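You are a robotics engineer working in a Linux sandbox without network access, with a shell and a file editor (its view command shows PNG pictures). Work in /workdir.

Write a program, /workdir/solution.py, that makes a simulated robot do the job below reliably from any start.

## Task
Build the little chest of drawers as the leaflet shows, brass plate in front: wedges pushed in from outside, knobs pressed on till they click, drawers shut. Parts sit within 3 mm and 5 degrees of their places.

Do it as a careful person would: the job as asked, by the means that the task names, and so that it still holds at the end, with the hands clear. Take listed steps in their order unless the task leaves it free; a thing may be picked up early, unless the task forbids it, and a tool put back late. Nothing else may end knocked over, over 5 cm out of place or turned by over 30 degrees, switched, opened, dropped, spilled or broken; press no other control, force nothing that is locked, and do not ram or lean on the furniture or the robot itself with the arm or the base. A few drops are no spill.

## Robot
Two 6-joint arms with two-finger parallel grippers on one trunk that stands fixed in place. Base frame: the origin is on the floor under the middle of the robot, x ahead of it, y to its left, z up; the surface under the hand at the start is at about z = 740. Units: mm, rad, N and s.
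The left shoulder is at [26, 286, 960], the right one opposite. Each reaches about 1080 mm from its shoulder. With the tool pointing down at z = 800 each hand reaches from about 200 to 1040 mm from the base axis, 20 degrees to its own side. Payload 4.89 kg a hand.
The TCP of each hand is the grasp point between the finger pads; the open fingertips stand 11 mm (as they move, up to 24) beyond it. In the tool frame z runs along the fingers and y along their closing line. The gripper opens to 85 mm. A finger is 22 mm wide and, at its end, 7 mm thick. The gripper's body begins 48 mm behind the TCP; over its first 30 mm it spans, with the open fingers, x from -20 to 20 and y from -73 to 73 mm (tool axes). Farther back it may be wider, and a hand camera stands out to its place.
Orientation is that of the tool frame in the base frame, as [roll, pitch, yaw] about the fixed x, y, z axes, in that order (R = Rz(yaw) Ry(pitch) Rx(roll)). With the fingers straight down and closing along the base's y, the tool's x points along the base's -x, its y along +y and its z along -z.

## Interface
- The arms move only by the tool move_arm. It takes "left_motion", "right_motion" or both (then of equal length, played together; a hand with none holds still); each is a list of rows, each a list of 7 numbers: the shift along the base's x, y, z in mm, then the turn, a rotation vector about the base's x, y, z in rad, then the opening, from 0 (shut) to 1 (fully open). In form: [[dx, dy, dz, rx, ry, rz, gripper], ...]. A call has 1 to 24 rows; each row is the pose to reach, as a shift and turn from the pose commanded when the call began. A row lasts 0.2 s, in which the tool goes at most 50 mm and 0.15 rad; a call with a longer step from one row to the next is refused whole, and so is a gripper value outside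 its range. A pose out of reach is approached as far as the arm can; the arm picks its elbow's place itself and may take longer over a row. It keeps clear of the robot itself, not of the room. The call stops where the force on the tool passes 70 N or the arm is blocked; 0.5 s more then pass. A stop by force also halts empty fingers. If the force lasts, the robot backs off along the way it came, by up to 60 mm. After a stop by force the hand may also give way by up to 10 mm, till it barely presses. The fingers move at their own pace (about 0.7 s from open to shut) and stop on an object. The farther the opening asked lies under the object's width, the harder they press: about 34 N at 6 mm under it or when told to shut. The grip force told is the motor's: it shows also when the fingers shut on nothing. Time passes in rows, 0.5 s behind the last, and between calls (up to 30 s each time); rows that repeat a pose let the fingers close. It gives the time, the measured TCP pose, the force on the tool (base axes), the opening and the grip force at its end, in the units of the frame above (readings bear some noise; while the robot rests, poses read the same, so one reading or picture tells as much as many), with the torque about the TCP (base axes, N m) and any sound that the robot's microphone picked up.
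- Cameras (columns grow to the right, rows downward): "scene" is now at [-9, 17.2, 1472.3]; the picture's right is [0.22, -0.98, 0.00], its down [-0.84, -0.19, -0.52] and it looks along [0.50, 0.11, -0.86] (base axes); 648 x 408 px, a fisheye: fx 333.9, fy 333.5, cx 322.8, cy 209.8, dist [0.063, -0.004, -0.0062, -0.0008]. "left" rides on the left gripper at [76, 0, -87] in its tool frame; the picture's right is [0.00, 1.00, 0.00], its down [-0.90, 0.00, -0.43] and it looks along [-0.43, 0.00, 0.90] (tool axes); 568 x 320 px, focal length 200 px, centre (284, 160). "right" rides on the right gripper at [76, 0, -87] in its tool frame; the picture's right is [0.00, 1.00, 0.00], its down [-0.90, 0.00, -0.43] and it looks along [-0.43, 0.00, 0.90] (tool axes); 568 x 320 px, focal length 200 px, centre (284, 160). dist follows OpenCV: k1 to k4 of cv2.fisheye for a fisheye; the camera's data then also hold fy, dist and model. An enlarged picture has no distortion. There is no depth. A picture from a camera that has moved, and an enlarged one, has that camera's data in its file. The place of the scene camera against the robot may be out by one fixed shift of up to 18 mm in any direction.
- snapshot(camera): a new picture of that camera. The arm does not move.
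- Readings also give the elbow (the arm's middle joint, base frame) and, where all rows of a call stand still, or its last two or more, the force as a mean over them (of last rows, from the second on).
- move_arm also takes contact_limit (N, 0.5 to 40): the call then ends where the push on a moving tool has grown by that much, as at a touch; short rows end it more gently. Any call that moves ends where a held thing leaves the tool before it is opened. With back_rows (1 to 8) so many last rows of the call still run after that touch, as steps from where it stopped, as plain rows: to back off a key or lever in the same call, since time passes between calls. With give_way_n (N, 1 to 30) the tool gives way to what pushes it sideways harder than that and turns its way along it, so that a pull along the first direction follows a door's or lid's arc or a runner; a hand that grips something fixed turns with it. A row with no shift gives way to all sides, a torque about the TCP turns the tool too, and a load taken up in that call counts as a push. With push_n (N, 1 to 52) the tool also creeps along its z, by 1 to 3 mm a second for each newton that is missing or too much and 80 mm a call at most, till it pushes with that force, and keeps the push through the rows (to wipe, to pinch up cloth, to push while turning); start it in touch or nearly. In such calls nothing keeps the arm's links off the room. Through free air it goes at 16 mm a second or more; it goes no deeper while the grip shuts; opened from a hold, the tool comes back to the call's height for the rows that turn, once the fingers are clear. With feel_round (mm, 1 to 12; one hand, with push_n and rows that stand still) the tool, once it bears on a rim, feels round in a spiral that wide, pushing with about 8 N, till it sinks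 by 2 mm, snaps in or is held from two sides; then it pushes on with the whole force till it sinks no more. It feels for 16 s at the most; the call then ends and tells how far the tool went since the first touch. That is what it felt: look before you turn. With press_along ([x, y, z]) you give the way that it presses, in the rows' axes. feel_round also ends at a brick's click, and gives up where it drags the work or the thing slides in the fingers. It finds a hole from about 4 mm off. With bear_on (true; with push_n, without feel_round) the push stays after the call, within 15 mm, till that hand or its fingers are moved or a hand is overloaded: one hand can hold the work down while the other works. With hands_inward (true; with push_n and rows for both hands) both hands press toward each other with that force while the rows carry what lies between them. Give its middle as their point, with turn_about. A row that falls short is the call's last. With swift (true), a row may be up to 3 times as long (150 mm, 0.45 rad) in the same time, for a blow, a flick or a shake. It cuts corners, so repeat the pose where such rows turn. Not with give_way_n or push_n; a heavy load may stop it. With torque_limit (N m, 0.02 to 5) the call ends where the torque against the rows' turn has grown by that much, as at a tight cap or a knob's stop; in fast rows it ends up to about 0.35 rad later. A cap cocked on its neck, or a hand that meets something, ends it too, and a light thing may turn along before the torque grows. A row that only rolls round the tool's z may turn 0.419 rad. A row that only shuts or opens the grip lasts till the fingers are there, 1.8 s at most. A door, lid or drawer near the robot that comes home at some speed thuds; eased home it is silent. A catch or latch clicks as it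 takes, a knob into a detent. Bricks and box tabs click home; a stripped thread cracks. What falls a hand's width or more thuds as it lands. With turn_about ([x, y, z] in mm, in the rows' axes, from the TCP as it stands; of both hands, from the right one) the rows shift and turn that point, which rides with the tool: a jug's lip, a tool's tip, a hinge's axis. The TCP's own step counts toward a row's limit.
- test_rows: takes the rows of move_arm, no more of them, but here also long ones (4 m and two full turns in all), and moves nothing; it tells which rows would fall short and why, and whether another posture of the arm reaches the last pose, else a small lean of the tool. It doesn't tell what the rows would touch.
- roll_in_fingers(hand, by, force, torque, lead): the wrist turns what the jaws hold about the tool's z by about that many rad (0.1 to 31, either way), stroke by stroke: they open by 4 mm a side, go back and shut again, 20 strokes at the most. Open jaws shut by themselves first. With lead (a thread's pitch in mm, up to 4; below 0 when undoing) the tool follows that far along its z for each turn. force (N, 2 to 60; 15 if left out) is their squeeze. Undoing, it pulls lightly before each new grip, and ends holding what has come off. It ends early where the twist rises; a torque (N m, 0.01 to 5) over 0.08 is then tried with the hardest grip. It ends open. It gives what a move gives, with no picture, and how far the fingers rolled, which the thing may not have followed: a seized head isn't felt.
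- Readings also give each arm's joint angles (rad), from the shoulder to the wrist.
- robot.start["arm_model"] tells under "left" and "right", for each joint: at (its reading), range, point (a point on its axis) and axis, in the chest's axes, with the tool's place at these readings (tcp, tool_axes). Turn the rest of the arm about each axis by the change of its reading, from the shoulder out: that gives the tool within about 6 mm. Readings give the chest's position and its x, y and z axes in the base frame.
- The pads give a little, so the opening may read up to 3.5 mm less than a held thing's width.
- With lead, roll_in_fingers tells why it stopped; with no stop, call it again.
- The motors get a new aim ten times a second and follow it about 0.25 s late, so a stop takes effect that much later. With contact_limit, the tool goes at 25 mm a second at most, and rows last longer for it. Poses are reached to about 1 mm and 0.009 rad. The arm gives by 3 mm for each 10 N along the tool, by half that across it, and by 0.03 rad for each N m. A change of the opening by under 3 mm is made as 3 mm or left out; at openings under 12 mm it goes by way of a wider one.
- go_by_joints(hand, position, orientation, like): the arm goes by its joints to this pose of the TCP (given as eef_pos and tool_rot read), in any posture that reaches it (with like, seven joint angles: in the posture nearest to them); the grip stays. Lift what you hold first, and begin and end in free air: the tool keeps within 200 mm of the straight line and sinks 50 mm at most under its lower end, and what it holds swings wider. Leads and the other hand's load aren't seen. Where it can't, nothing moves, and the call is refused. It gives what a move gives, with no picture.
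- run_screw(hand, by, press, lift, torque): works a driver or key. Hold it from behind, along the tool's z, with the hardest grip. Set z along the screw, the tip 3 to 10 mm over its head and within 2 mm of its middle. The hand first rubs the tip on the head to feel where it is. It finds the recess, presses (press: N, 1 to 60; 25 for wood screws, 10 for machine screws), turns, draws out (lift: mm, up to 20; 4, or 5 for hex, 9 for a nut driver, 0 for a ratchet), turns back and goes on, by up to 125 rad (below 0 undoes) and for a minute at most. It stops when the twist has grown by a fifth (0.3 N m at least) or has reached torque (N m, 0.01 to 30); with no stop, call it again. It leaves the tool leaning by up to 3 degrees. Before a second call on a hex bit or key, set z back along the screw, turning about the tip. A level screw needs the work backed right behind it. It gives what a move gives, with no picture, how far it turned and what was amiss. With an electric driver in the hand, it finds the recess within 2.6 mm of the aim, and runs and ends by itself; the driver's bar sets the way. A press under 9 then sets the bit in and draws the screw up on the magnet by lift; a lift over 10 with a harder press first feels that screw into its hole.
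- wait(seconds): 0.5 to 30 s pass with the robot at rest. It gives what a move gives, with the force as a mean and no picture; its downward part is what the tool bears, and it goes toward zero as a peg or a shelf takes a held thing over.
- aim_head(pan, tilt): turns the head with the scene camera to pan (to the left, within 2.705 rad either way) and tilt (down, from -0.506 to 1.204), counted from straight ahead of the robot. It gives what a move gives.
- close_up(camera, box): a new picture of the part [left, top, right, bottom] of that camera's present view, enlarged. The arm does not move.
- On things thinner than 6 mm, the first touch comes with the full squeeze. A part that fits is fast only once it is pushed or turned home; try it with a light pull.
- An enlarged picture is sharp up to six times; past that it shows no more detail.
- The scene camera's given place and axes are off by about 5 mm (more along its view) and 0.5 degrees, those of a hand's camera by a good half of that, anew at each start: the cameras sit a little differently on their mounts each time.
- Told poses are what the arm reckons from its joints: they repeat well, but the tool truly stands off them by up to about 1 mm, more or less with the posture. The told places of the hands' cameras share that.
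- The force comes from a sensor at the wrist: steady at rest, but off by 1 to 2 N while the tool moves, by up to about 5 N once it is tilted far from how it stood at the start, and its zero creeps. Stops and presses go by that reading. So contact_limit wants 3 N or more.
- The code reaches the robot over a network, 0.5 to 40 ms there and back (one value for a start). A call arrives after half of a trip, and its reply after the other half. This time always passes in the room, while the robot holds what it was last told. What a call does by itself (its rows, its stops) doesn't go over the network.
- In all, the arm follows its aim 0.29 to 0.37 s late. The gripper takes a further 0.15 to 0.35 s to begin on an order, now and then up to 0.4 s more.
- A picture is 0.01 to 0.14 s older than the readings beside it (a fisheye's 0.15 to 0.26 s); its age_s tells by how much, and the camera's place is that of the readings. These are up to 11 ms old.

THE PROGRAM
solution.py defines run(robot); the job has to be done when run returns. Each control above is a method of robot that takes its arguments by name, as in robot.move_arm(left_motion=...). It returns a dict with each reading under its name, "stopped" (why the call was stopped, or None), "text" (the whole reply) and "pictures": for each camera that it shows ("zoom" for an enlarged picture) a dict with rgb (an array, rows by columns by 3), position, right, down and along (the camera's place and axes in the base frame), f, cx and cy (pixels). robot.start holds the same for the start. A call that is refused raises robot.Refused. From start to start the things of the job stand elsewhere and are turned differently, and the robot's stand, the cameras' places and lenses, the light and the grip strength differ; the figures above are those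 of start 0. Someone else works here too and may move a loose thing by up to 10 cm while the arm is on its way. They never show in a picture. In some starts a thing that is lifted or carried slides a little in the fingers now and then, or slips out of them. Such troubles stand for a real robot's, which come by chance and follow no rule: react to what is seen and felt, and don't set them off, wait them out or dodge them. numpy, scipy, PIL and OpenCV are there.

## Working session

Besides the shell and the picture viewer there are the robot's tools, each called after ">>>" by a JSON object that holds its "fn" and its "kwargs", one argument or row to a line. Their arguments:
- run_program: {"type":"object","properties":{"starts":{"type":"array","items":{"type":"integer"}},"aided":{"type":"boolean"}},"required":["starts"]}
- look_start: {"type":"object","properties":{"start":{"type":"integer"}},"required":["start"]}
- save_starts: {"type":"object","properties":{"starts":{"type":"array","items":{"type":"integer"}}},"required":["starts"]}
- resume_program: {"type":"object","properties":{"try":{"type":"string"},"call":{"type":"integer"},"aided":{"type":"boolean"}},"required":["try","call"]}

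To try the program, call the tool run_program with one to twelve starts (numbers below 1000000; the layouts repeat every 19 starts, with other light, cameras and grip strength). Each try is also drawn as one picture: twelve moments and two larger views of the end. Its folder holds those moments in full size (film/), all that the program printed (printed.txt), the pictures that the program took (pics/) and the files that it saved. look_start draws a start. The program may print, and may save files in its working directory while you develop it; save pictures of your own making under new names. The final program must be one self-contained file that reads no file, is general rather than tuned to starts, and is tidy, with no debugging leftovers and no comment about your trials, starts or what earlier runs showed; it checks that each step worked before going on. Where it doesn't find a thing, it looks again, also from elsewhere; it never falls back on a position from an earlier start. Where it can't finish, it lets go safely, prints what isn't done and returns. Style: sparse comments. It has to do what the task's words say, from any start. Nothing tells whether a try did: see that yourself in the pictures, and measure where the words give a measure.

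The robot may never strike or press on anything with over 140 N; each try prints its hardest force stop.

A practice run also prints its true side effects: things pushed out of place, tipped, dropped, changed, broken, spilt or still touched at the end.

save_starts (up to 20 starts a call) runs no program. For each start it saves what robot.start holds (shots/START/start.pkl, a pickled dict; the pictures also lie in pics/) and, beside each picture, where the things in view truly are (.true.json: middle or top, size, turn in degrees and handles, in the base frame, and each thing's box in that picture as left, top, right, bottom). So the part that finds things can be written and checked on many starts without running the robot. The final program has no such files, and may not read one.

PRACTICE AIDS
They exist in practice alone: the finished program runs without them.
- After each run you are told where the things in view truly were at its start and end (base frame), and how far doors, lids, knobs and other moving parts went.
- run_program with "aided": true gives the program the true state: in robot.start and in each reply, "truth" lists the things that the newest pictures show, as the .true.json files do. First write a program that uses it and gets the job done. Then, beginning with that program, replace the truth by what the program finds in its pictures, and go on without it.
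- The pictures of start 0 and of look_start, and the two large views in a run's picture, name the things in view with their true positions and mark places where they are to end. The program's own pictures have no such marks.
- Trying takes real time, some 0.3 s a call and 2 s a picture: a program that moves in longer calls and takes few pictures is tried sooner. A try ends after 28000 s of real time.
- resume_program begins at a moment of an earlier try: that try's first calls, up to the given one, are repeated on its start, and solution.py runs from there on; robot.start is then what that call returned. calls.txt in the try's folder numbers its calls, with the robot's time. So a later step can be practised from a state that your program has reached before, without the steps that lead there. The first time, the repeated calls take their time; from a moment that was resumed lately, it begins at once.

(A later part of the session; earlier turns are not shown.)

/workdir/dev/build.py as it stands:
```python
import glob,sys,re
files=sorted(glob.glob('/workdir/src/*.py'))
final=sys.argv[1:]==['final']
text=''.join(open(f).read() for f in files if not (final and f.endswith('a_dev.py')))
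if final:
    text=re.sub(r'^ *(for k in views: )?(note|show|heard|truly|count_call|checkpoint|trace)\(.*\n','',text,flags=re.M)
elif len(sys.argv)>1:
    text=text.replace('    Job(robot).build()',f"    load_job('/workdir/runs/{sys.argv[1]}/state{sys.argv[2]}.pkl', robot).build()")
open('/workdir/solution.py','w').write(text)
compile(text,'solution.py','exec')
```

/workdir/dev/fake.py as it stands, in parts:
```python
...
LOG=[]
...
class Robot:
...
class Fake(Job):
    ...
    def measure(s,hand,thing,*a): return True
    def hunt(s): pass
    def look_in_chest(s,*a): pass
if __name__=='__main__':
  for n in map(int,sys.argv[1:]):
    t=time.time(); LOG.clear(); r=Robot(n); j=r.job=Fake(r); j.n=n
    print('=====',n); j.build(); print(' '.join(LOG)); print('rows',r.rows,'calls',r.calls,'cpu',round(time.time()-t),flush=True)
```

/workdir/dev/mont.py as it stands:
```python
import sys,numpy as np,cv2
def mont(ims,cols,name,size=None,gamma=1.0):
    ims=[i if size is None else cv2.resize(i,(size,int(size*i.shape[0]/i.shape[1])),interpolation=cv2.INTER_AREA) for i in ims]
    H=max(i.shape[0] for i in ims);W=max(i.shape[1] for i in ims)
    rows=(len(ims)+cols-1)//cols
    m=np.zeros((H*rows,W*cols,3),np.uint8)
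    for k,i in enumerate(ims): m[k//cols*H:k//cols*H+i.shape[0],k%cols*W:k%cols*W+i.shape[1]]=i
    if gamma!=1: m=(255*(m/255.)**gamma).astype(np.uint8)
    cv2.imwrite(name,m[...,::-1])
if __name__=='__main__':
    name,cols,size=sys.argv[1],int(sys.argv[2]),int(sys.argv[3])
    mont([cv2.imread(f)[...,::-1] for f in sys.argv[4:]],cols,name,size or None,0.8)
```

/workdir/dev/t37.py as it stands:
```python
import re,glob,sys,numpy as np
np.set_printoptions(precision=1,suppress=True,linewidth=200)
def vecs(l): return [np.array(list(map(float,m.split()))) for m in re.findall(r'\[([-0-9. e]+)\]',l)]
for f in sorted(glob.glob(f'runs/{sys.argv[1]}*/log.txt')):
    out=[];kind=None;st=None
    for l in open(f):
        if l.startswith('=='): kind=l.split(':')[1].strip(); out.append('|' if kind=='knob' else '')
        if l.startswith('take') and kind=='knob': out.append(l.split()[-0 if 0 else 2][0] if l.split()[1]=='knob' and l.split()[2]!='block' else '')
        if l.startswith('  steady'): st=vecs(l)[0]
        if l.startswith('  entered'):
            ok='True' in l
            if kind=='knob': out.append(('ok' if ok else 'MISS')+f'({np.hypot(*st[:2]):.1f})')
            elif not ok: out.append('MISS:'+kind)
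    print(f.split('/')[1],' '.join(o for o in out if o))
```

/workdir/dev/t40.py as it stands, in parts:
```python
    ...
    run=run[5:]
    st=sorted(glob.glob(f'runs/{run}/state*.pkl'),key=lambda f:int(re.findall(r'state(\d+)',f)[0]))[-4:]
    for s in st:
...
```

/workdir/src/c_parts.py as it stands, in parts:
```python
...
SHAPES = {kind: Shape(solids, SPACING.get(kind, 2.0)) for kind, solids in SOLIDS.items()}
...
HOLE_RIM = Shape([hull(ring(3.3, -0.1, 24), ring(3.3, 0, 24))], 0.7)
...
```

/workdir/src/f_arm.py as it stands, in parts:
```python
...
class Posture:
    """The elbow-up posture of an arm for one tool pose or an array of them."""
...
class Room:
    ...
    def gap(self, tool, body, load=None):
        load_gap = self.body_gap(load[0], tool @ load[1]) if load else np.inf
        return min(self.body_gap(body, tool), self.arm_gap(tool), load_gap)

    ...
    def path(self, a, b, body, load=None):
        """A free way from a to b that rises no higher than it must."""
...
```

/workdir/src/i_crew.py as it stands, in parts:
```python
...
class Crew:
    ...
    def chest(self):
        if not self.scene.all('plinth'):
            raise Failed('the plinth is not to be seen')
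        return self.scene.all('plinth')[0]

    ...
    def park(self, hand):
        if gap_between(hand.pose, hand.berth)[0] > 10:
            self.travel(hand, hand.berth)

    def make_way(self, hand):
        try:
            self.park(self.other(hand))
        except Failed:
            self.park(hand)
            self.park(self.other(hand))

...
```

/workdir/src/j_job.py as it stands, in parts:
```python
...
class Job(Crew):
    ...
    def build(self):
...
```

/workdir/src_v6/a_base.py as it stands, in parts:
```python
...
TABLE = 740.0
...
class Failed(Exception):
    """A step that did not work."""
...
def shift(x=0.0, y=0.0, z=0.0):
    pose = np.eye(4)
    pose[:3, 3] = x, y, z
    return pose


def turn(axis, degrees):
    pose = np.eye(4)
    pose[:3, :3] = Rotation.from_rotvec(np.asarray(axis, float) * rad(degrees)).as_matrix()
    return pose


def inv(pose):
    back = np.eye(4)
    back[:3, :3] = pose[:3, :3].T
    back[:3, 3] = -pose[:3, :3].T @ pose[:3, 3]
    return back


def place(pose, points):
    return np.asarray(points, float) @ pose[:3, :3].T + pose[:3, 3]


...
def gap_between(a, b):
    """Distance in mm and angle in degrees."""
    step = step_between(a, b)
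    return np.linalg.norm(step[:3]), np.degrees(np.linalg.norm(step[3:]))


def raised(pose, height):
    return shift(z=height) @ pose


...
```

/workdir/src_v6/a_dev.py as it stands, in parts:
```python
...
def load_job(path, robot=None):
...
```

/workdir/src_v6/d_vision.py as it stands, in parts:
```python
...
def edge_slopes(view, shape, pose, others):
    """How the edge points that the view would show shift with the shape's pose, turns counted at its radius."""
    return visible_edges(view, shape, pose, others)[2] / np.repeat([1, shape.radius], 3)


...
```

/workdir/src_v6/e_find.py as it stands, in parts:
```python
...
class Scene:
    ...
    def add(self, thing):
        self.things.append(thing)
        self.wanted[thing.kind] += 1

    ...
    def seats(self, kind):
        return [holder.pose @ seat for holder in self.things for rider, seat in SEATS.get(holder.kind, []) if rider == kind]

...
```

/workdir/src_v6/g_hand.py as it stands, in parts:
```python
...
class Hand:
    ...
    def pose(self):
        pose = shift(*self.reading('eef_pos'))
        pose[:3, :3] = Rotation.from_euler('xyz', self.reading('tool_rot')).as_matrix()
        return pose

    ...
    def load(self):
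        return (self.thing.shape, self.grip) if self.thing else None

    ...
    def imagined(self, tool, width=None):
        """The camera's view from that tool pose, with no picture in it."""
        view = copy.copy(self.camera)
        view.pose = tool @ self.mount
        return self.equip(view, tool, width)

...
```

```bash
cd /workdir && python3 - <<'EOF'
t=open('dev/fake.py').read()
t=t.replace("    def hunt(s): pass\n","""    def hunt(s): pass
    def sighted_hole(s,hand,slot,tool):
        room,guess=s.room(hand),s.chest.pose@slot
        ok=[h for h in (-12,0,30) if room.gap(raised(tool,h),hand.body)>4 and len(edge_slopes(hand.imagined(raised(tool,h)),HOLE_RIM,guess,[(hand.thing.shape,raised(tool,h)@hand.grip)]))>42]
        LOG.append(f'h{ok}'); return slot
""")
open('dev/fake.py','w').write(t)
EOF
(timeout 560 python3 dev/fake.py 6 11 4 > /tmp/f1.txt 2>&1 &); timeout 560 python3 dev/fake.py 0 3 9 > /tmp/f2.txt 2>&1; sleep 20; cat /tmp/f1.txt /tmp/f2.txt | cut -c1-900
```

```text
===== 6
    site 6.44 []
    site at [692.  20. 758.] -70.27
      rearrange rack 6.6 2.59 4.62
The chest is built.
cal4 cal4 plint:r0.2 | left :l1.3 w13 | right:l0.9 w14 | parti:l1.0 w10 | rack:l4.6 back:r2.7 w37 | cover:l0.3 w24 | wedge:r1.1 w5 s20 p10 w36 | wedge:r1.1 w27 s20 p10 w42 | shelf:l1.3 w12 p42 w3 | shelf:l1.3 w13 p42 w4 | drawe:r0.4 w22 p42 w3 | drawe:l0.4 w17 p42 w2 | drawe:l0.4 w13 p42 w3 | drawe:l0.4 w14 p42 w3 | knob:r2.3 w12 s0 h[-12, 30] | knob:r2.4 w8 s0 h[-12, 30] | knob:r2.4 w11 s0 h[-12, 30] | knob:r2.3 w10 s0 h[-12, 30]
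rows 2830 calls 376 cpu 85
===== 11
    site 6.57 []
    site at [728. 128. 758.] -122.55
The chest is built.
cal4 cal4 plint:l0.2 | left :l1.8 w13 | right:l0.5 w20 | parti:l0.8 w16 | back:l2.4 w1 | cover:l0.3 w11 | wedge:l1.8 w14 s20 p10 w37 | wedge:r1.0 w27 s20 p10 w38 | shelf:l1.2 w12 p42 w3 | shelf:l1.4 w14 p42 w3 | drawe:l0.4 w15 p42 w1 | drawe:l0.4 w17 p42 w1 | drawe:l0.4 w10 p42 w3 | drawe:l0.8 w14 p42 w3 | knob:l2.5 w8 s20 h[-12, 30] | knob:r2.5 w8 s0 h[-12, 30] | knob:l2.6 w11 s20 h[-12, 30] | knob:r2.6 w12 s0 h[-12, 30]
rows 2713 calls 364 cpu 43
===== 4
    site 11.87 ['drawer']
    site at [680. -40. 758.] -137.64
      rearrange wedge 5.57 0.98 2.72
===== 0
    site 9.38 ['wedge']
    site at [512.  20. 758.] -94.13
The chest is built.
cal4 cal4 wedge:l0.2 plint:l0.2 | left :l0.2 w18 | right:l0.2 w20 | parti:l0.2 w17 | back:l0.4 w18 | cover:r0.2 w25 | wedge:r1.1 w5 s20 p10 w40 | wedge:r1.4 w28 s20 p10 w41 | shelf:l1.3 w10 p42 w4 | shelf:l1.4 w12 p42 w3 | drawe:l0.4 w20 p42 w2 | drawe:l0.4 w20 p42 w2 | drawe:l0.5 w11 p42 w4 | drawe:r2.3 w9 p42 w3 | knob:r2.3 w9 s0 h[-12, 30] | knob:r2.3 w8 s0 h[-12, 30] | knob:r2.4 w11 s0 h[-12, 30] | knob:r2.5 w11 s0 h[-12, 30]
rows 2794 calls 376 cpu 62
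===== 3
    site 6.24 []
    site at [668. 224. 758.] -85.09
      rearrange wedge inf 0.71 2.11
The chest is built.
cal4 cal4 plint:l0.2 | left :l0.7 w15 | right:l0.4 w16 | parti:l0.5 w16 | back:l3.2 w28 | cover:l0.3 w20 | wedge:l0.7 w19 s20 p10 w31 | wedge:r2.1 wedge:r0.8 w30 s20 p10 w45 | shelf:l1.2 w13 p42 w2 | shelf:l1.3 w17 p42 w3 | drawe:l0.4 w14 p42 w1 | drawe:l0.4 w15 p42 w1 | drawe:l0.5 w10 p42 w3 | drawe:r0.5 w13 p42 w5 | knob:r2.3 w10 s0 h[-12, 30] | knob:r2.3 w10 s0 h[-12, 30] | knob:r2.4 w12 s20 h[-12, 30] | knob:r2.4 w13 s0 h[-12, 30]
rows 2763 calls 375 cpu 50
===== 9
    site 5.71 []
    site at [680. 212. 758.] -70.17
The chest is built.
cal4 cal4 plint:l0.9 | left :l1.8 w11 | right:l0.3 w15 | parti:l0.6 w13 | back:l1.0 w20 | cover:l0.2 w19 | wedge:l0.7 w20 s20 p10 w30 | wedge:r1.4 w28 s20 p10 w45 | shelf:l1.3 w13 p42 w3 | shelf:r1.3 w10 p42 w7 | drawe:l0.4 w14 p42 w2 | drawe:l0.4 w14 p42 w2 | drawe:l0.4 w12 p42 w3 | drawe:l0.5 w12 p42 w4 | knob:r2.3 w11 s0 h[-12, 30] | knob:r2.3 w9 s0 h[-12, 30] | knob:r2.3 w12 s20 h[-12, 30] | knob:r2.3 w13 s0 h[-12, 30]
rows 2706 calls 364 cpu 50
```

```bash
cd /workdir && cat /tmp/f1.txt | tail -3 | cut -c1-900; cat > dev/fake2.py <<'EOF'
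import sys,os
sys.path.insert(0,os.path.dirname(__file__))
from fake import *
class Bad(Fake):
    done=set()
    def insert(s,hand,slot,way):
        k=hand.thing.kind
        if k in KINDS and k not in s.done:
            s.done.add(k); pinch=shift(z=16)
            hand.grip=pinch@turn(Y,KINDS[k])@inv(pinch)@hand.grip; s.courier=None
            s.make_way(hand); s.park(hand)
            raise Failed('injected')
        return super().insert(hand,slot,way)
    def set_down(s,hand,pose):
        print('    set down',hand.thing.kind,'source' if np.allclose(pose[:2,3],hand.source[:2,3]) else 'spot',pose[:3,3],'low',place(pose,hand.thing.shape.corners)[:,2].min().round(1),'tilt',Posture(hand.shoulder,pose@inv(hand.grip)).tilt.round(),flush=True)
        super().set_down(hand,pose)
        t=s.scene.things[-1]
        if not any(gap_between(seat,pose)[0]<10 for seat in s.scene.seats(t.kind)): t.pose=raised(pose,TABLE+18*(t.kind=='plinth')-place(pose,t.shape.corners)[:,2].min()-18*(t.kind=='plinth'))
a=float(sys.argv[1]); KINDS={'knob':a,'wedge':a,'drawer':a/2,'shelf':a/3,'back':a/3,'left side':a/2,'cover':a/3}
for n in map(int,sys.argv[2:]):
    t=time.time(); LOG.clear(); r=Robot(n); j=r.job=Bad(r); j.n=n; j.done=set()
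    print('=====',n); j.build(); print('cpu',round(time.time()-t),flush=True)
EOF
(timeout 500 python3 dev/fake2.py 28 6 > /tmp/f1.txt 2>&1 &); timeout 500 python3 dev/fake2.py -28 9 > /tmp/f2.txt 2>&1; sleep 45; cat /tmp/f1.txt /tmp/f2.txt | cut -c1-200
```

```text
    site at [680. -40. 758.] -137.64
      rearrange wedge 5.57 0.98 2.72
      rearrange wedge 5.33 0.57 1.57
===== 6
    site 6.44 []
    site at [692.  20. 758.] -70.27
    set down plinth spot [692.  20. 758.] low 740.0 tilt 0.0
Setback: injected
    SETBACK at call 35 Failed injected | insert:12 < mount:215
    set down left side source [936.99 131.27 763.29] low 750.3 tilt 29.0
      rearrange rack 6.6 2.59 4.62
Setback: injected
    SETBACK at call 101 Failed injected | insert:12 < mount:215
    set down back source [913.38  19.15 750.29] low 746.3 tilt 19.0
Setback: injected
    SETBACK at call 139 Failed injected | insert:12 < mount:215
    set down cover source [777.34 223.02 741.22] low 741.2 tilt 9.0
Setback: injected
    SETBACK at call 168 Failed injected | insert:12 < mount:215
    set down wedge source [ 558.64 -260.15  740.27] low 740.3 tilt 43.0
Setback: injected
    SETBACK at call 248 Failed injected | insert:12 < mount:215
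    set down shelf source [ 359.51 -207.05  740.42] low 740.4 tilt 19.0
Setback: injected
    SETBACK at call 307 Failed injected | insert:12 < mount:215
    set down drawer source [ 648.62 -155.79  740.11] low 740.1 tilt 34.0
Setback: injected
    SETBACK at call 411 Failed injected | insert:12 < mount:215
    set down knob source [ 526.27 -394.92  757.88] low 749.9 tilt 22.0
The chest is built.
cpu 109
      rearrange knob block inf 0.55 0.75
The chest is built.
cal4 cal4 drawe:l0.2 plint:r0.4 | left :l0.5 w20 | right:l0.3 w25 | parti:l0.3 w22 | back:l0.9 w5 | cover:l0.3 w12 | wedge:r2.7 wedge:l1.1 w23 s20 p10 w38 | wedge:l1.6 wedge:r0.7 w27 s20 p10 w36 | she
rows 3083 calls 418 cpu 144
===== 9
    site 5.71 []
    site at [680. 212. 758.] -70.17
    set down plinth spot [680. 212. 758.] low 740.0 tilt 0.0
Setback: injected
    SETBACK at call 36 Failed injected | insert:12 < mount:215
    set down left side spot [720.  20. 753.] low 740.0 tilt 1.0
Setback: injected
    SETBACK at call 99 Failed injected | insert:12 < mount:215
    set down back source [926.38 244.5  749.56] low 745.6 tilt 4.0
Setback: injected
    SETBACK at call 131 Failed injected | insert:12 < mount:215
    set down cover source [769.39 439.38 740.82] low 740.8 tilt 9.0
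Setback: injected
    SETBACK at call 160 Failed injected | insert:12 < mount:215
    set down wedge source [598.01 -94.69 739.86] low 739.9 tilt 13.0
Setback: injected
    SETBACK at call 231 Failed injected | insert:12 < mount:215
    set down shelf source [350.34  -5.76 739.71] low 739.7 tilt 1.0
Setback: injected
    SETBACK at call 291 Failed injected | insert:12 < mount:215
    set down drawer source [489.77  -7.28 739.  ] low 739.0 tilt 6.0
Setback: injected
    SETBACK at call 396 Failed injected | insert:12 < mount:215
    set down knob spot [375.   -65.   753.14] low 745.6 tilt 12.0
The chest is built.
cpu 83
```

```bash
cd /workdir && python3 dev/build.py
```

```text
(no output)
```

>>> {"fn": "run_program", "kwargs": {
  "starts": [3027,13110,14128,15147],
  "aided": true
}}

```text
start 3027: the program ran to its end; ended at 1449 s after 741 calls; force stops 0; side effects: none; picture: runs/026_start3027/film.png
truly, at the start (base frame, mm): chest plinth middle [730.0, -6.0, 749.0], turned -42.0 degrees; left chest side middle [936.0, 132.0, 813.0], turned -128.0 degrees; right chest side middle [862.0, 38.0, 813.0], turned -128.0 degrees; chest partition middle [899.0, 85.0, 796.0], turned -128.0 degrees; chest backboard middle [963.0, 34.0, 789.0], turned -128.0 degrees; chest shelf middle [361.0, -207.0, 744.0], turned -155.0 degrees; chest shelf middle [434.0, -329.0, 744.0], turned -133.0 degrees; chest cover board middle [777.0, 223.0, 757.0], turned -127.0 degrees; tusk wedge middle [691.0, -283.0, 747.0], turned -126.0 degrees; tusk wedge middle [560.0, -260.0, 747.0], turned 96.0 degrees; small drawer middle [567.0, -57.0, 758.0], turned -128.0 degrees; small drawer middle [444.0, -66.0, 758.0], turned -152.0 degrees; small drawer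 middle [649.0, -155.0, 758.0], turned -104.0 degrees; small drawer middle [486.0, -193.0, 758.0], turned -131.0 degrees; drawer knob middle [531.0, -341.0, 763.0], turned -138.0 degrees; drawer knob middle [557.0, -369.0, 763.0], turned -138.0 degrees
truly, at the end (base frame, mm): chest plinth middle [701.0, 18.0, 749.0], turned -70.0 degrees; left chest side middle [679.0, 78.0, 809.0], turned -70.0 degrees; right chest side middle [723.0, -43.0, 809.0], turned -70.0 degrees; chest partition middle [696.0, 15.0, 792.0], turned -70.0 degrees; chest backboard middle [737.0, 30.0, 797.0], turned -70.0 degrees; chest shelf middle [686.0, 46.0, 799.0], turned -70.0 degrees; chest shelf middle [708.0, -14.0, 799.0], turned -70.0 degrees; chest cover board middle [701.0, 18.0, 857.0], turned 110.0 degrees; tusk wedge middle [722.0, -41.0, 859.0], turned 110.0 degrees; tusk wedge middle [679.0, 76.0, 859.0], turned -70.0 degrees; small drawer middle [708.0, -15.0, 821.0], turned -70.0 degrees; small drawer middle [707.0, -14.0, 776.0], turned -70.0 degrees; small drawer middle [685.0, 46.0, 821.0], turned -70.0 degrees; small drawer middle [685.0, 46.0, 776.0], turned -70.0 degrees; drawer knob middle [664.0, -30.0, 776.0], turned -70.0 degrees; drawer knob middle [642.0, 30.0, 776.0], turned -70.0 degrees
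Setback: the plinth is not where it was
The chest is built.

start 13110: the program ran to its end; ended at 1429 s after 752 calls; force stops 0; side effects: none; picture: runs/026_start13110/film.png
truly, at the start (base frame, mm): chest plinth middle [412.0, 33.0, 749.0], turned -99.0 degrees; left chest side middle [449.0, 305.0, 813.0], turned -83.0 degrees; right chest side middle [463.0, 186.0, 813.0], turned -83.0 degrees; chest partition middle [456.0, 245.0, 796.0], turned -83.0 degrees; chest backboard middle [537.0, 255.0, 789.0], turned -83.0 degrees; chest shelf middle [310.0, -328.0, 744.0], turned 169.0 degrees; chest shelf middle [464.0, -313.0, 744.0], turned -83.0 degrees; chest cover board middle [311.0, 260.0, 757.0], turned -89.0 degrees; tusk wedge middle [525.0, -20.0, 747.0], turned 161.0 degrees; tusk wedge middle [600.0, -97.0, 747.0], turned 114.0 degrees; small drawer middle [262.0, 7.0, 758.0], turned -69.0 degrees; small drawer middle [291.0, -164.0, 758.0], turned -120.0 degrees; small drawer middle [411.0, -118.0, 758.0], turned -104.0 degrees; small drawer middle [419.0, -222.0, 758.0], turned -96.0 degrees; drawer knob middle [636.0, -233.0, 763.0], turned -69.0 degrees; drawer knob middle [672.0, -219.0, 763.0], turned -69.0 degrees
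truly, at the end (base frame, mm): chest plinth middle [539.0, 21.0, 749.0], turned -96.0 degrees; left chest side middle [545.0, 84.0, 809.0], turned -96.0 degrees; right chest side middle [533.0, -43.0, 809.0], turned -96.0 degrees; chest partition middle [533.0, 21.0, 792.0], turned -96.0 degrees; chest backboard middle [577.0, 17.0, 797.0], turned -96.0 degrees; chest shelf middle [537.0, 53.0, 799.0], turned -96.0 degrees; chest shelf middle [531.0, -11.0, 799.0], turned -96.0 degrees; chest cover board middle [539.0, 21.0, 857.0], turned -96.0 degrees; tusk wedge middle [532.0, -41.0, 859.0], turned 84.0 degrees; tusk wedge middle [545.0, 82.0, 859.0], turned -96.0 degrees; small drawer middle [531.0, -10.0, 776.0], turned -96.0 degrees; small drawer middle [537.0, 53.0, 776.0], turned -96.0 degrees; small drawer middle [538.0, 53.0, 821.0], turned -96.0 degrees; small drawer middle [531.0, -10.0, 821.0], turned -96.0 degrees; drawer knob middle [486.0, -5.0, 821.0], turned -96.0 degrees; drawer knob middle [492.0, 58.0, 776.0], turned 151.0 degrees
Setback: the plinth is not to be seen
The chest is built.

start 14128: the program ran to its end; ended at 1360 s after 704 calls; force stops 0; side effects: none; picture: runs/026_start14128/film.png
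truly, at the start (base frame, mm): chest plinth middle [746.0, 106.0, 749.0], turned -119.0 degrees; left chest side middle [971.0, 286.0, 813.0], turned -148.0 degrees; right chest side middle [869.0, 223.0, 813.0], turned -148.0 degrees; chest partition middle [920.0, 255.0, 796.0], turned -148.0 degrees; chest backboard middle [963.0, 185.0, 789.0], turned -148.0 degrees; chest shelf middle [370.0, -33.0, 744.0], turned -168.0 degrees; chest shelf middle [482.0, -105.0, 744.0], turned -138.0 degrees; chest cover board middle [757.0, 358.0, 757.0], turned -140.0 degrees; tusk wedge middle [696.0, -104.0, 747.0], turned -83.0 degrees; tusk wedge middle [606.0, -132.0, 747.0], turned 140.0 degrees; small drawer middle [535.0, 95.0, 758.0], turned -147.0 degrees; small drawer middle [452.0, 27.0, 758.0], turned -139.0 degrees; small drawer middle [630.0, 0.0, 758.0], turned -116.0 degrees; small drawer middle [548.0, -53.0, 758.0], turned -144.0 degrees; drawer knob middle [573.0, -218.0, 763.0], turned -125.0 degrees; drawer knob middle [604.0, -239.0, 763.0], turned -125.0 degrees
truly, at the end (base frame, mm): chest plinth middle [677.0, 175.0, 749.0], turned -64.0 degrees; left chest side middle [649.0, 233.0, 809.0], turned -64.0 degrees; right chest side middle [705.0, 117.0, 809.0], turned -64.0 degrees; chest partition middle [672.0, 173.0, 792.0], turned -64.0 degrees; chest backboard middle [711.0, 192.0, 797.0], turned 116.0 degrees; chest shelf middle [687.0, 144.0, 799.0], turned 116.0 degrees; chest shelf middle [659.0, 202.0, 799.0], turned -64.0 degrees; chest cover board middle [677.0, 175.0, 857.0], turned 116.0 degrees; tusk wedge middle [650.0, 232.0, 859.0], turned -64.0 degrees; tusk wedge middle [704.0, 119.0, 859.0], turned 116.0 degrees; small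 drawer middle [658.0, 202.0, 776.0], turned -64.0 degrees; small drawer middle [686.0, 144.0, 776.0], turned -64.0 degrees; small drawer middle [658.0, 202.0, 821.0], turned -65.0 degrees; small drawer middle [686.0, 144.0, 821.0], turned -65.0 degrees; drawer knob middle [617.0, 183.0, 776.0], turned -64.0 degrees; drawer knob middle [645.0, 125.0, 821.0], turned 115.0 degrees
Setback: the plinth is not where it was
The chest is built.

start 15147: the program ran to its end; ended at 1513 s after 768 calls; force stops 0; side effects: none; picture: runs/026_start15147/film.png
truly, at the start (base frame, mm): chest plinth middle [737.0, -14.0, 749.0], turned 136.0 degrees; left chest side middle [860.0, 203.0, 813.0], turned -150.0 degrees; right chest side middle [756.0, 143.0, 813.0], turned -150.0 degrees; chest partition middle [808.0, 173.0, 796.0], turned -150.0 degrees; chest backboard middle [849.0, 102.0, 789.0], turned -150.0 degrees; chest shelf middle [517.0, 171.0, 744.0], turned 19.0 degrees; chest shelf middle [648.0, -261.0, 744.0], turned -145.0 degrees; chest cover board middle [733.0, 339.0, 757.0], turned 35.0 degrees; tusk wedge middle [722.0, -136.0, 747.0], turned -129.0 degrees; tusk wedge middle [565.0, -151.0, 747.0], turned -81.0 degrees; small drawer middle [591.0, 94.0, 758.0], turned -133.0 degrees; small drawer middle [457.0, 16.0, 758.0], turned -136.0 degrees; small drawer middle [608.0, -36.0, 758.0], turned -132.0 degrees; small drawer middle [459.0, -82.0, 758.0], turned -136.0 degrees; drawer knob middle [534.0, -168.0, 747.0], turned 157.0 degrees; drawer knob middle [503.0, -227.0, 763.0], turned -121.0 degrees
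truly, at the end (base frame, mm): chest plinth middle [688.0, -41.0, 749.0], turned -139.0 degrees; left chest side middle [737.0, 1.0, 809.0], turned -139.0 degrees; right chest side middle [640.0, -83.0, 809.0], turned -139.0 degrees; chest partition middle [685.0, -36.0, 792.0], turned -139.0 degrees; chest backboard middle [713.0, -70.0, 797.0], turned -139.0 degrees; chest shelf middle [710.0, -16.0, 799.0], turned 41.0 degrees; chest shelf middle [661.0, -58.0, 799.0], turned -139.0 degrees; chest cover board middle [688.0, -41.0, 857.0], turned 41.0 degrees; tusk wedge middle [735.0, 0.0, 859.0], turned -139.0 degrees; tusk wedge middle [641.0, -81.0, 859.0], turned 41.0 degrees; small drawer middle [710.0, -16.0, 776.0], turned -139.0 degrees; small drawer middle [709.0, -16.0, 821.0], turned -139.0 degrees; small drawer middle [661.0, -58.0, 776.0], turned -139.0 degrees; small drawer middle [661.0, -58.0, 821.0], turned -139.0 degrees; drawer knob middle [631.0, -24.0, 776.0], turned -137.0 degrees; drawer knob middle [680.0, 18.0, 776.0], turned 42.0 degrees
The chest is built.
```

```bash
cd /workdir; python3 dev/t37.py 026; for f in runs/026_*/log.txt; do echo $f; grep -E '^  hole|SETBACK' $f | cut -c1-220; awk '/: knob$/{k=1} k' $f | grep -E 'entered|feel' | cut -c1-120; done
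```

```text
026_start13110 | r ok(0.5) | r ok(0.2) | r ok(1.1) | r ok(0.5)
026_start14128 | r ok(1.0) | r ok(0.7) | r ok(0.9) | r ok(0.5)
026_start15147 | r ok(0.3) | l ok(1.1) | r ok(0.4) | r ok(0.6)
026_start3027 | r ok(0.4) | r ok(0.9) | r ok(0.3) | r ok(1.1)
runs/026_start13110/log.txt
SETBACK at call 550 Failed the plinth is not to be seen | measure:1777 < examine:1798 < insert:2083 < mount:2209
  hole -12.0 76 0.86 [ 0.21  0.   -0.13]
  hole -12.0 76 0.81 [ 0.7  -0.    0.23]
  hole -12.0 78 0.82 [-0.43  0.   -0.76]
  hole -12.0 78 0.83 [-0.26  0.   -0.45]
   feel [ 0.44  0.23 -0.2 ] [ 0.  -0.7 -1.7]
  entered 0 True 0.0 [-0.27  0.41 -0.2 ] [ 0.  -0.7 -1.7]
   feel [0.06 0.37 0.3 ] [-0.3 -0.9 -2.3]
  entered 0 True 0.0 [-0.37  0.02  0.3 ] [-0.3 -0.9 -2.3]
   feel [-0.12 -0.3   0.37] [-0.5 -0.3 -2.2]
  entered 0 True 0.0 [ 0.31 -0.09  0.37] [-0.5 -0.3 -2.2]
   feel [ 0.61  0.49 -0.2 ] [-0.1 -0.8 -1.9]
  entered 0 True 0.0 [-0.55  0.55 -0.2 ] [-0.1 -0.8 -1.9]
runs/026_start14128/log.txt
SETBACK at call 46 Failed the plinth is not where it was | grasp:1825 < take:1838 < bring:1864 < carry:1882 < site_plinth:2010 < take_stock:2270
  hole -12.0 78 0.81 [-0.5   0.   -0.06]
  hole -12.0 78 0.81 [ 1.1 -0.  -0.5]
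  hole -12.0 78 0.9 [ 1.25  0.   -1.25]
  hole -12.0 76 0.93 [ 0.6 -0.  -1. ]
   feel [-0.52 -0.12 -0.03] [ 1.1  1.2 -0.3]
  entered 0 True 0.0 [-0.12 -0.52 -0.03] [ 1.1  1.2 -0.3]
   feel [-0.33 -0.32 -0.33] [0.2 1.3 0.2]
  entered 0 True 0.0 [ 0.14 -0.43 -0.33] [0.2 1.3 0.2]
   feel [ 0.22 -0.13  0.16] [0.3 0.8 0. ]
  entered 0 True 0.0 [0.21 0.14 0.16] [0.3 0.8 0. ]
   feel [-0.63 -0.49  0.13] [0.1 0.9 0.2]
  entered 0 True 0.0 [ 0.18 -0.78  0.13] [0.1 0.9 0.2]
runs/026_start15147/log.txt
  hole -12.0 74 0.87 [-0.5  -0.    0.01]
  hole -12.0 96 0.8 [-0.11  0.    0.1 ]
  hole -12.0 76 0.91 [-0.22 -0.   -0.78]
  hole -12.0 96 0.87 [ 0.17  0.   -0.38]
   feel [ 0.13  0.27 -0.16] [ 0.4 -0.3  0.8]
  entered 0 True 0.0 [-0.27 -0.12 -0.16] [ 0.4 -0.3  0.8]
   feel [-0.71  1.05 -0.14] [-0.8  1.1 -0.1]
  entered 0 True 0.0 [-0.15 -1.25 -0.14] [-0.8  1.1 -0.1]
   feel [-0.28 -0.39 -0.38] [ 0.9 -0.7  1.5]
  entered 0 True 0.0 [ 0.47  0.11 -0.38] [ 0.9 -0.7  1.5]
   feel [-0.15  0.34 -0.05] [ 1.1 -0.7  1.2]
  entered 0 True 0.0 [-0.11 -0.35 -0.05] [ 1.1 -0.7  1.2]
runs/026_start3027/log.txt
SETBACK at call 39 Failed the plinth is not where it was | inspect:1721 < grasp:1815 < take:1838 < bring:1864 < carry:1882 < site_plinth:2010 < take_stock:2270
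  hole -12.0 80 0.87 [-0.24  0.   -0.43]
  hole -12.0 76 0.77 [1.59 0.   0.02]
  hole -12.0 96 0.85 [ 1.06  0.   -0.55]
  hole -12.0 80 0.89 [ 1.77  0.   -1.1 ]
   feel [ 0.01 -0.16  0.21] [-4.7 -3.4  3.1]
  entered 0 True 0.0 [ 0.15 -0.04  0.21] [-4.7 -3.4  3.1]
   feel [ 0.15  0.1  -0.42] [-5.1 -1.6  2.8]
  entered 0 True 0.0 [-0.04  0.17 -0.42] [-5.1 -1.6  2.8]
   feel [ 0.39 -0.27  0.65] [-5.3 -2.2  2.5]
  entered 0 True 0.0 [0.38 0.28 0.65] [-5.3 -2.2  2.5]
   feel [-0.22 -0.15  0.14] [-5.  -2.1  2.7]
  entered 0 True 0.0 [ 0.06 -0.26  0.14] [-5.  -2.1  2.7]
```

```bash
cd /workdir && grep -n -B22 -A14 'SETBACK at call 550' runs/026_start13110/log.txt | cut -c1-200; ls runs/026_start13110/seen | grep -E '^05[3-6].*jpg'; python3 dev/mont.py pics/m.png 2 900 runs/026_start13110/seen/055*lost*.jpg $(ls runs/026_start13110/seen/05[5-9]*.jpg | grep -v lost | head -2)
```

```text
401-      TRUE [521.0, 24.0, 749.0] -97.0 left s[-64.5, 0.1, 51.0] right [64.4, 0.9, 51.0] partit[-0.4, -5.1, 34.0] backbo[-0.8, 39.2, 39.0] shelf[-31.8, -3.9, 41.0] shelf[32.7, -4.0, 41.0] cover [-0.
402-      TRUE [521.0, 24.0, 749.0] -97.0 left s[-64.5, 0.1, 51.0] right [64.4, 0.9, 51.0] partit[-0.4, -5.1, 34.0] backbo[-0.8, 39.2, 39.0] shelf[-31.8, -3.9, 41.0] shelf[32.7, -4.0, 41.0] cover [-0.
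403-   fit plinth [0.   0.66] [0.   0.67] [0.   0.67]
404-   fit drawer [0.84 0.81] [0.84 0.81] [0.84 0.81]
405-  measure [-0.  -0.2 -0.3 -0.1  0.2  0.1] [0.6 3.1 0.2] [-0.3 -0.4  0.3]
406-   feel [-1.06  0.07 -0.27] [-3.7  0.2  0.5]
407-  entered 0 True 42.0 [ 0.05 -1.06 -0.27] [-3.7  0.2  0.5]
408-      TRUE [532.0, 23.0, 749.0] -96.0 left s[-64.3, -0.7, 51.0] right [64.3, 0.7, 51.0] partit[0.5, -5.0, 34.0] backbo[0.0, 38.2, 39.0] shelf[-31.6, -5.3, 41.0] shelf[32.7, -4.6, 41.0] cover [0.0,
409-      TRUE [532.0, 23.0, 749.0] -96.0 left s[-64.3, -0.7, 51.0] right [64.3, 0.7, 51.0] partit[0.5, -5.0, 34.0] backbo[0.0, 38.2, 39.0] shelf[-31.6, -5.3, 41.0] shelf[32.7, -4.6, 41.0] cover [0.0,
410-   fit plinth [0.23 0.34] [0.86 0.62] [0.86 0.62]
411-   fit drawer [0.82 0.8 ] [0.82 0.8 ] [0.82 0.82]
412-  measure [ 0.3  0.1 -0.1  0.  -0.2  0.1] [ 6.7 -5.4 -0.9] [3.4 0.6 0.9]
413-  seen [ -5.14 -77.18   0.84  -0.02  -0.09  -0.15] 77.14 77.28 69
414-  watch 9 [-1.48 -1.45 -1.38]
415-      TRUE [532.0, 23.0, 749.0] -96.0 left s[-64.3, -0.7, 51.0] right [64.3, 0.7, 51.0] partit[0.5, -5.0, 34.0] backbo[0.0, 38.2, 39.0] shelf[-31.6, -5.3, 41.0] shelf[32.7, -4.6, 41.0] cover [0.0,
416-      TRUE [532.0, 23.0, 749.0] -96.0 left s[-64.3, -0.7, 51.0] right [64.3, 0.7, 51.0] partit[0.5, -5.0, 34.0] backbo[0.0, 38.2, 39.0] shelf[-31.6, -5.3, 41.0] shelf[32.7, -4.6, 41.0] cover [0.0,
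417-   fit plinth [0.   0.62] [0.   0.59] [0.   0.62]
418-   fit drawer [0.83 0.8 ] [0.83 0.8 ] [0.83 0.8 ]
419-  measure [-0.4  0.3  0.   0.   0.3  0. ] [4.1 2.4 0.2] [-0.6 -0.6  0.2]
420-  steady [ 1.53  0.9  -1.82] [-6.9  1.4 32.5] 35.0
421-      TRUE [533.0, 23.0, 749.0] -96.0 left s[-64.3, -0.7, 51.0] right [64.4, -0.3, 51.0] partit[0.6, -6.0, 34.0] backbo[0.0, 38.2, 39.0] shelf[-31.6, -5.3, 41.0] shelf[32.8, -5.6, 41.0] cover [0.0
422-   fit plinth [0.] [0.]
423:SETBACK at call 550 Failed the plinth is not to be seen | measure:1777 < examine:1798 < insert:2083 < mount:2209
424-      TRUE [533.0, 23.0, 749.0] -96.0 left s[-64.3, -0.7, 51.0] right [64.4, -0.3, 51.0] partit[0.6, -6.0, 34.0] backbo[0.0, 38.2, 39.0] shelf[-31.6, -5.3, 41.0] shelf[32.8, -5.6, 41.0] cover [0.0
425-      TRUE [533.0, 23.0, 749.0] -96.0 left s[-64.3, -0.7, 51.0] right [64.4, -0.3, 51.0] partit[0.6, -6.0, 34.0] backbo[0.0, 38.2, 39.0] shelf[-31.6, -5.3, 41.0] shelf[32.8, -5.6, 41.0] cover [0.0
426-      TRUE [533.0, 23.0, 749.0] -96.0 left s[-64.3, -0.7, 51.0] right [64.4, -0.3, 51.0] partit[0.6, -6.0, 34.0] backbo[0.0, 38.2, 39.0] shelf[-31.6, -5.3, 41.0] shelf[32.8, -5.6, 41.0] cover [0.0
427-      TRUE [533.0, 23.0, 749.0] -96.0 left s[-64.3, -0.7, 51.0] right [64.4, -0.3, 51.0] partit[0.6, -6.0, 34.0] backbo[0.0, 38.2, 39.0] shelf[-31.6, -5.3, 41.0] shelf[32.8, -5.6, 41.0] cover [0.0
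428-missing {} gone []
429-== call 561 clock 1047.8 real 1444 cpu 208: drawer
430-  watch 10 [-1.51 -1.48 -1.36]
431-      TRUE [533.0, 23.0, 749.0] -96.0 left s[-64.3, -0.7, 51.0] right [64.4, -0.3, 51.0] partit[0.6, -6.0, 34.0] backbo[0.0, 38.2, 39.0] shelf[-31.6, -5.3, 41.0] shelf[32.8, -5.6, 41.0] cover [0.0
432-      TRUE [533.0, 23.0, 749.0] -96.0 left s[-64.3, -0.7, 51.0] right [64.4, -0.3, 51.0] partit[0.6, -6.0, 34.0] backbo[0.0, 38.2, 39.0] shelf[-31.6, -5.3, 41.0] shelf[32.8, -5.6, 41.0] cover [0.0
433-   fit plinth [0.   0.61] [0.   0.61] [0.   0.61]
434-   fit drawer [0.76 0.73] [0.82 0.81] [0.82 0.81]
435-  measure [-1.2 -0.2 -2.2  0.5  3.6 -0.2] [ 0.2 -0.6  0.4] [-0.1 -0.5  0. ]
436-   feel [-1.08 -0.58 -0.05] [-0.3 -0.3 -0.3]
437-  entered 0 True 42.0 [ 0.68 -1.02 -0.06] [-0.3 -0.3 -0.3]
0531_drawer_0.jpg
0531_drawer_1.jpg
0539_drawer_0.jpg
0539_drawer_1.jpg
0544_drawer_0.jpg
0544_drawer_1.jpg
0550_lost_plinth_0.jpg
0561_overview.jpg
0568_drawer_0.jpg
0568_drawer_1.jpg
```

View /workdir/pics/m.png

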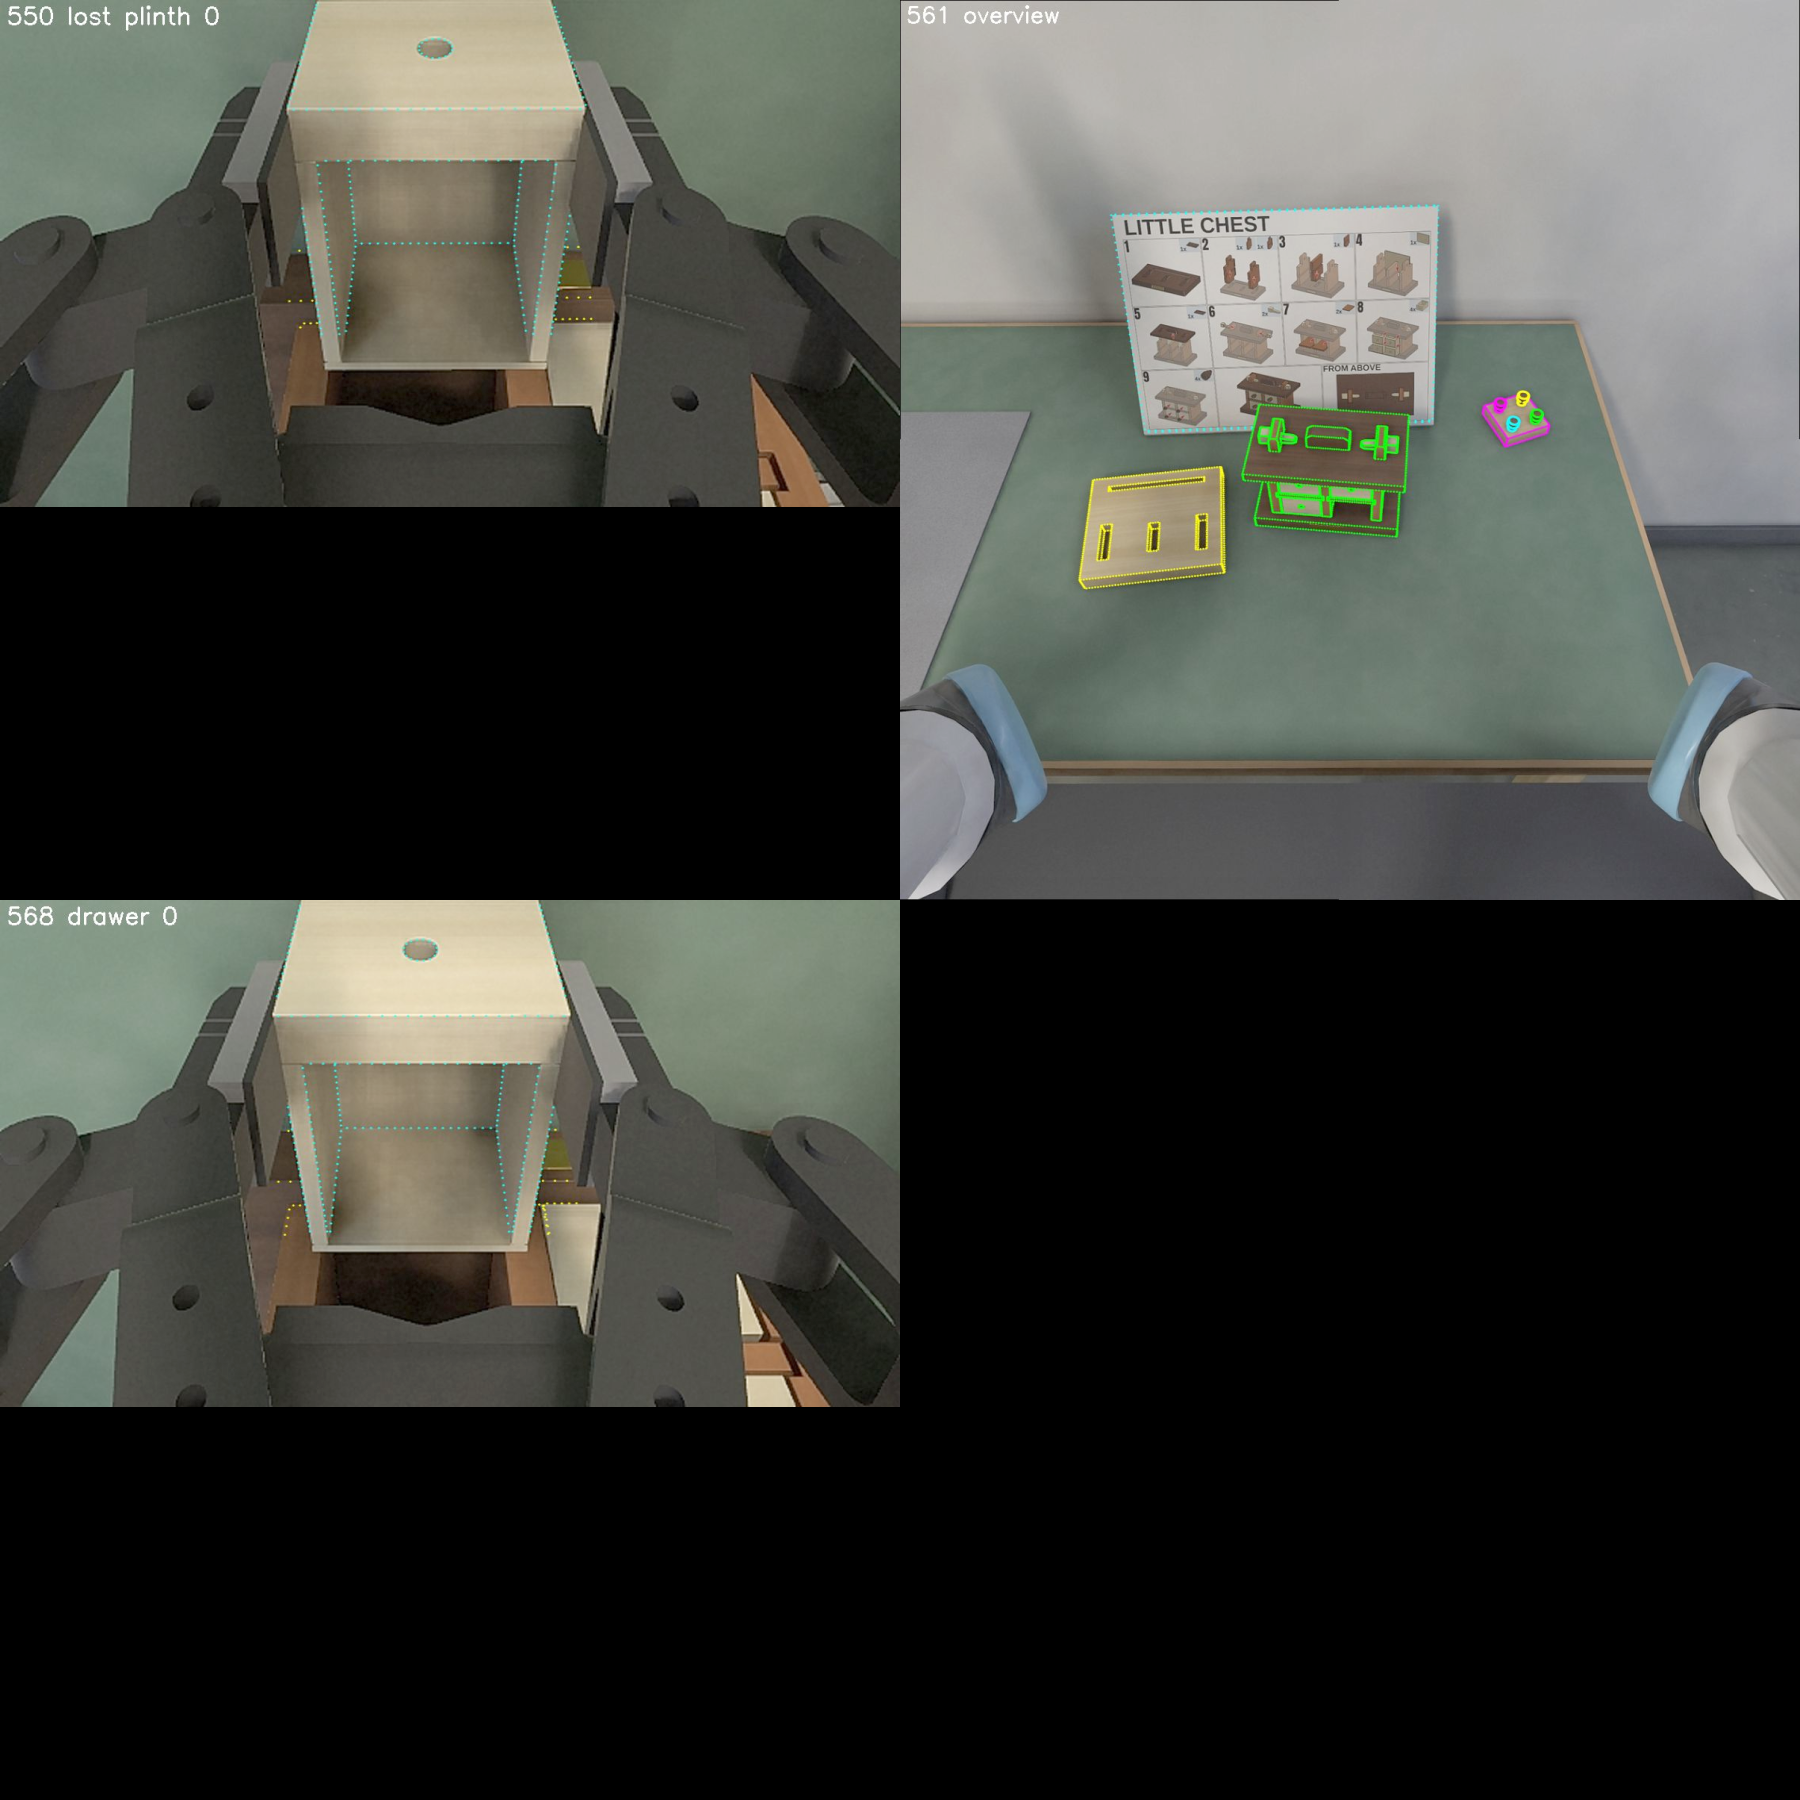

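```bash
cd /workdir && cat > dev/t41.py <<'EOF'
import sys; sys.path.insert(0,'dev')
from lib import *
import re
for run in ('026_start13110','026_start15147'):
    st=sorted(glob.glob(f'runs/{run}/state*.pkl'),key=lambda f:int(re.findall(r'state(\d+)',f)[0]))
    for s in st[5:]:
        job=load_job(s); c0=int(re.findall(r'state(\d+)',s)[0]); kind=job.steps[0][0]
        f=[f for f in sorted(glob.glob(f'runs/{run}/seen/*{kind}_0.pkl')) if int(os.path.basename(f)[:4])>c0][0]
        vp,(kp,cp)=pickle.load(open(f,'rb'))
        W=job.hands[0]; tool=vp@inv(W.mount)
        v=W.imagined(tool,{'wedge':14,'shelf':58,'drawer':51,'knob':15}[kind])
        print(run,kind,len(edge_slopes(v,job.chest.shape,cp,[(SHAPES[kind],kp)])))
EOF
timeout 500 python3 dev/t41.py
```

```text
026_start13110 wedge 379
026_start13110 wedge 374
026_start13110 shelf 238
026_start13110 shelf 256
026_start13110 drawer 231
026_start13110 drawer 163
026_start13110 drawer 121
026_start13110 drawer 42
026_start13110 drawer 58
026_start13110 knob 503
026_start13110 knob 560
026_start13110 knob 1155
026_start13110 knob 1238
026_start15147 wedge 361
026_start15147 wedge 395
026_start15147 shelf 173
026_start15147 shelf 294
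026_start15147 drawer 171
026_start15147 drawer 189
026_start15147 drawer 265
026_start15147 drawer 99
026_start15147 knob 490
026_start15147 knob 639
026_start15147 knob 1192
026_start15147 knob 1422
```

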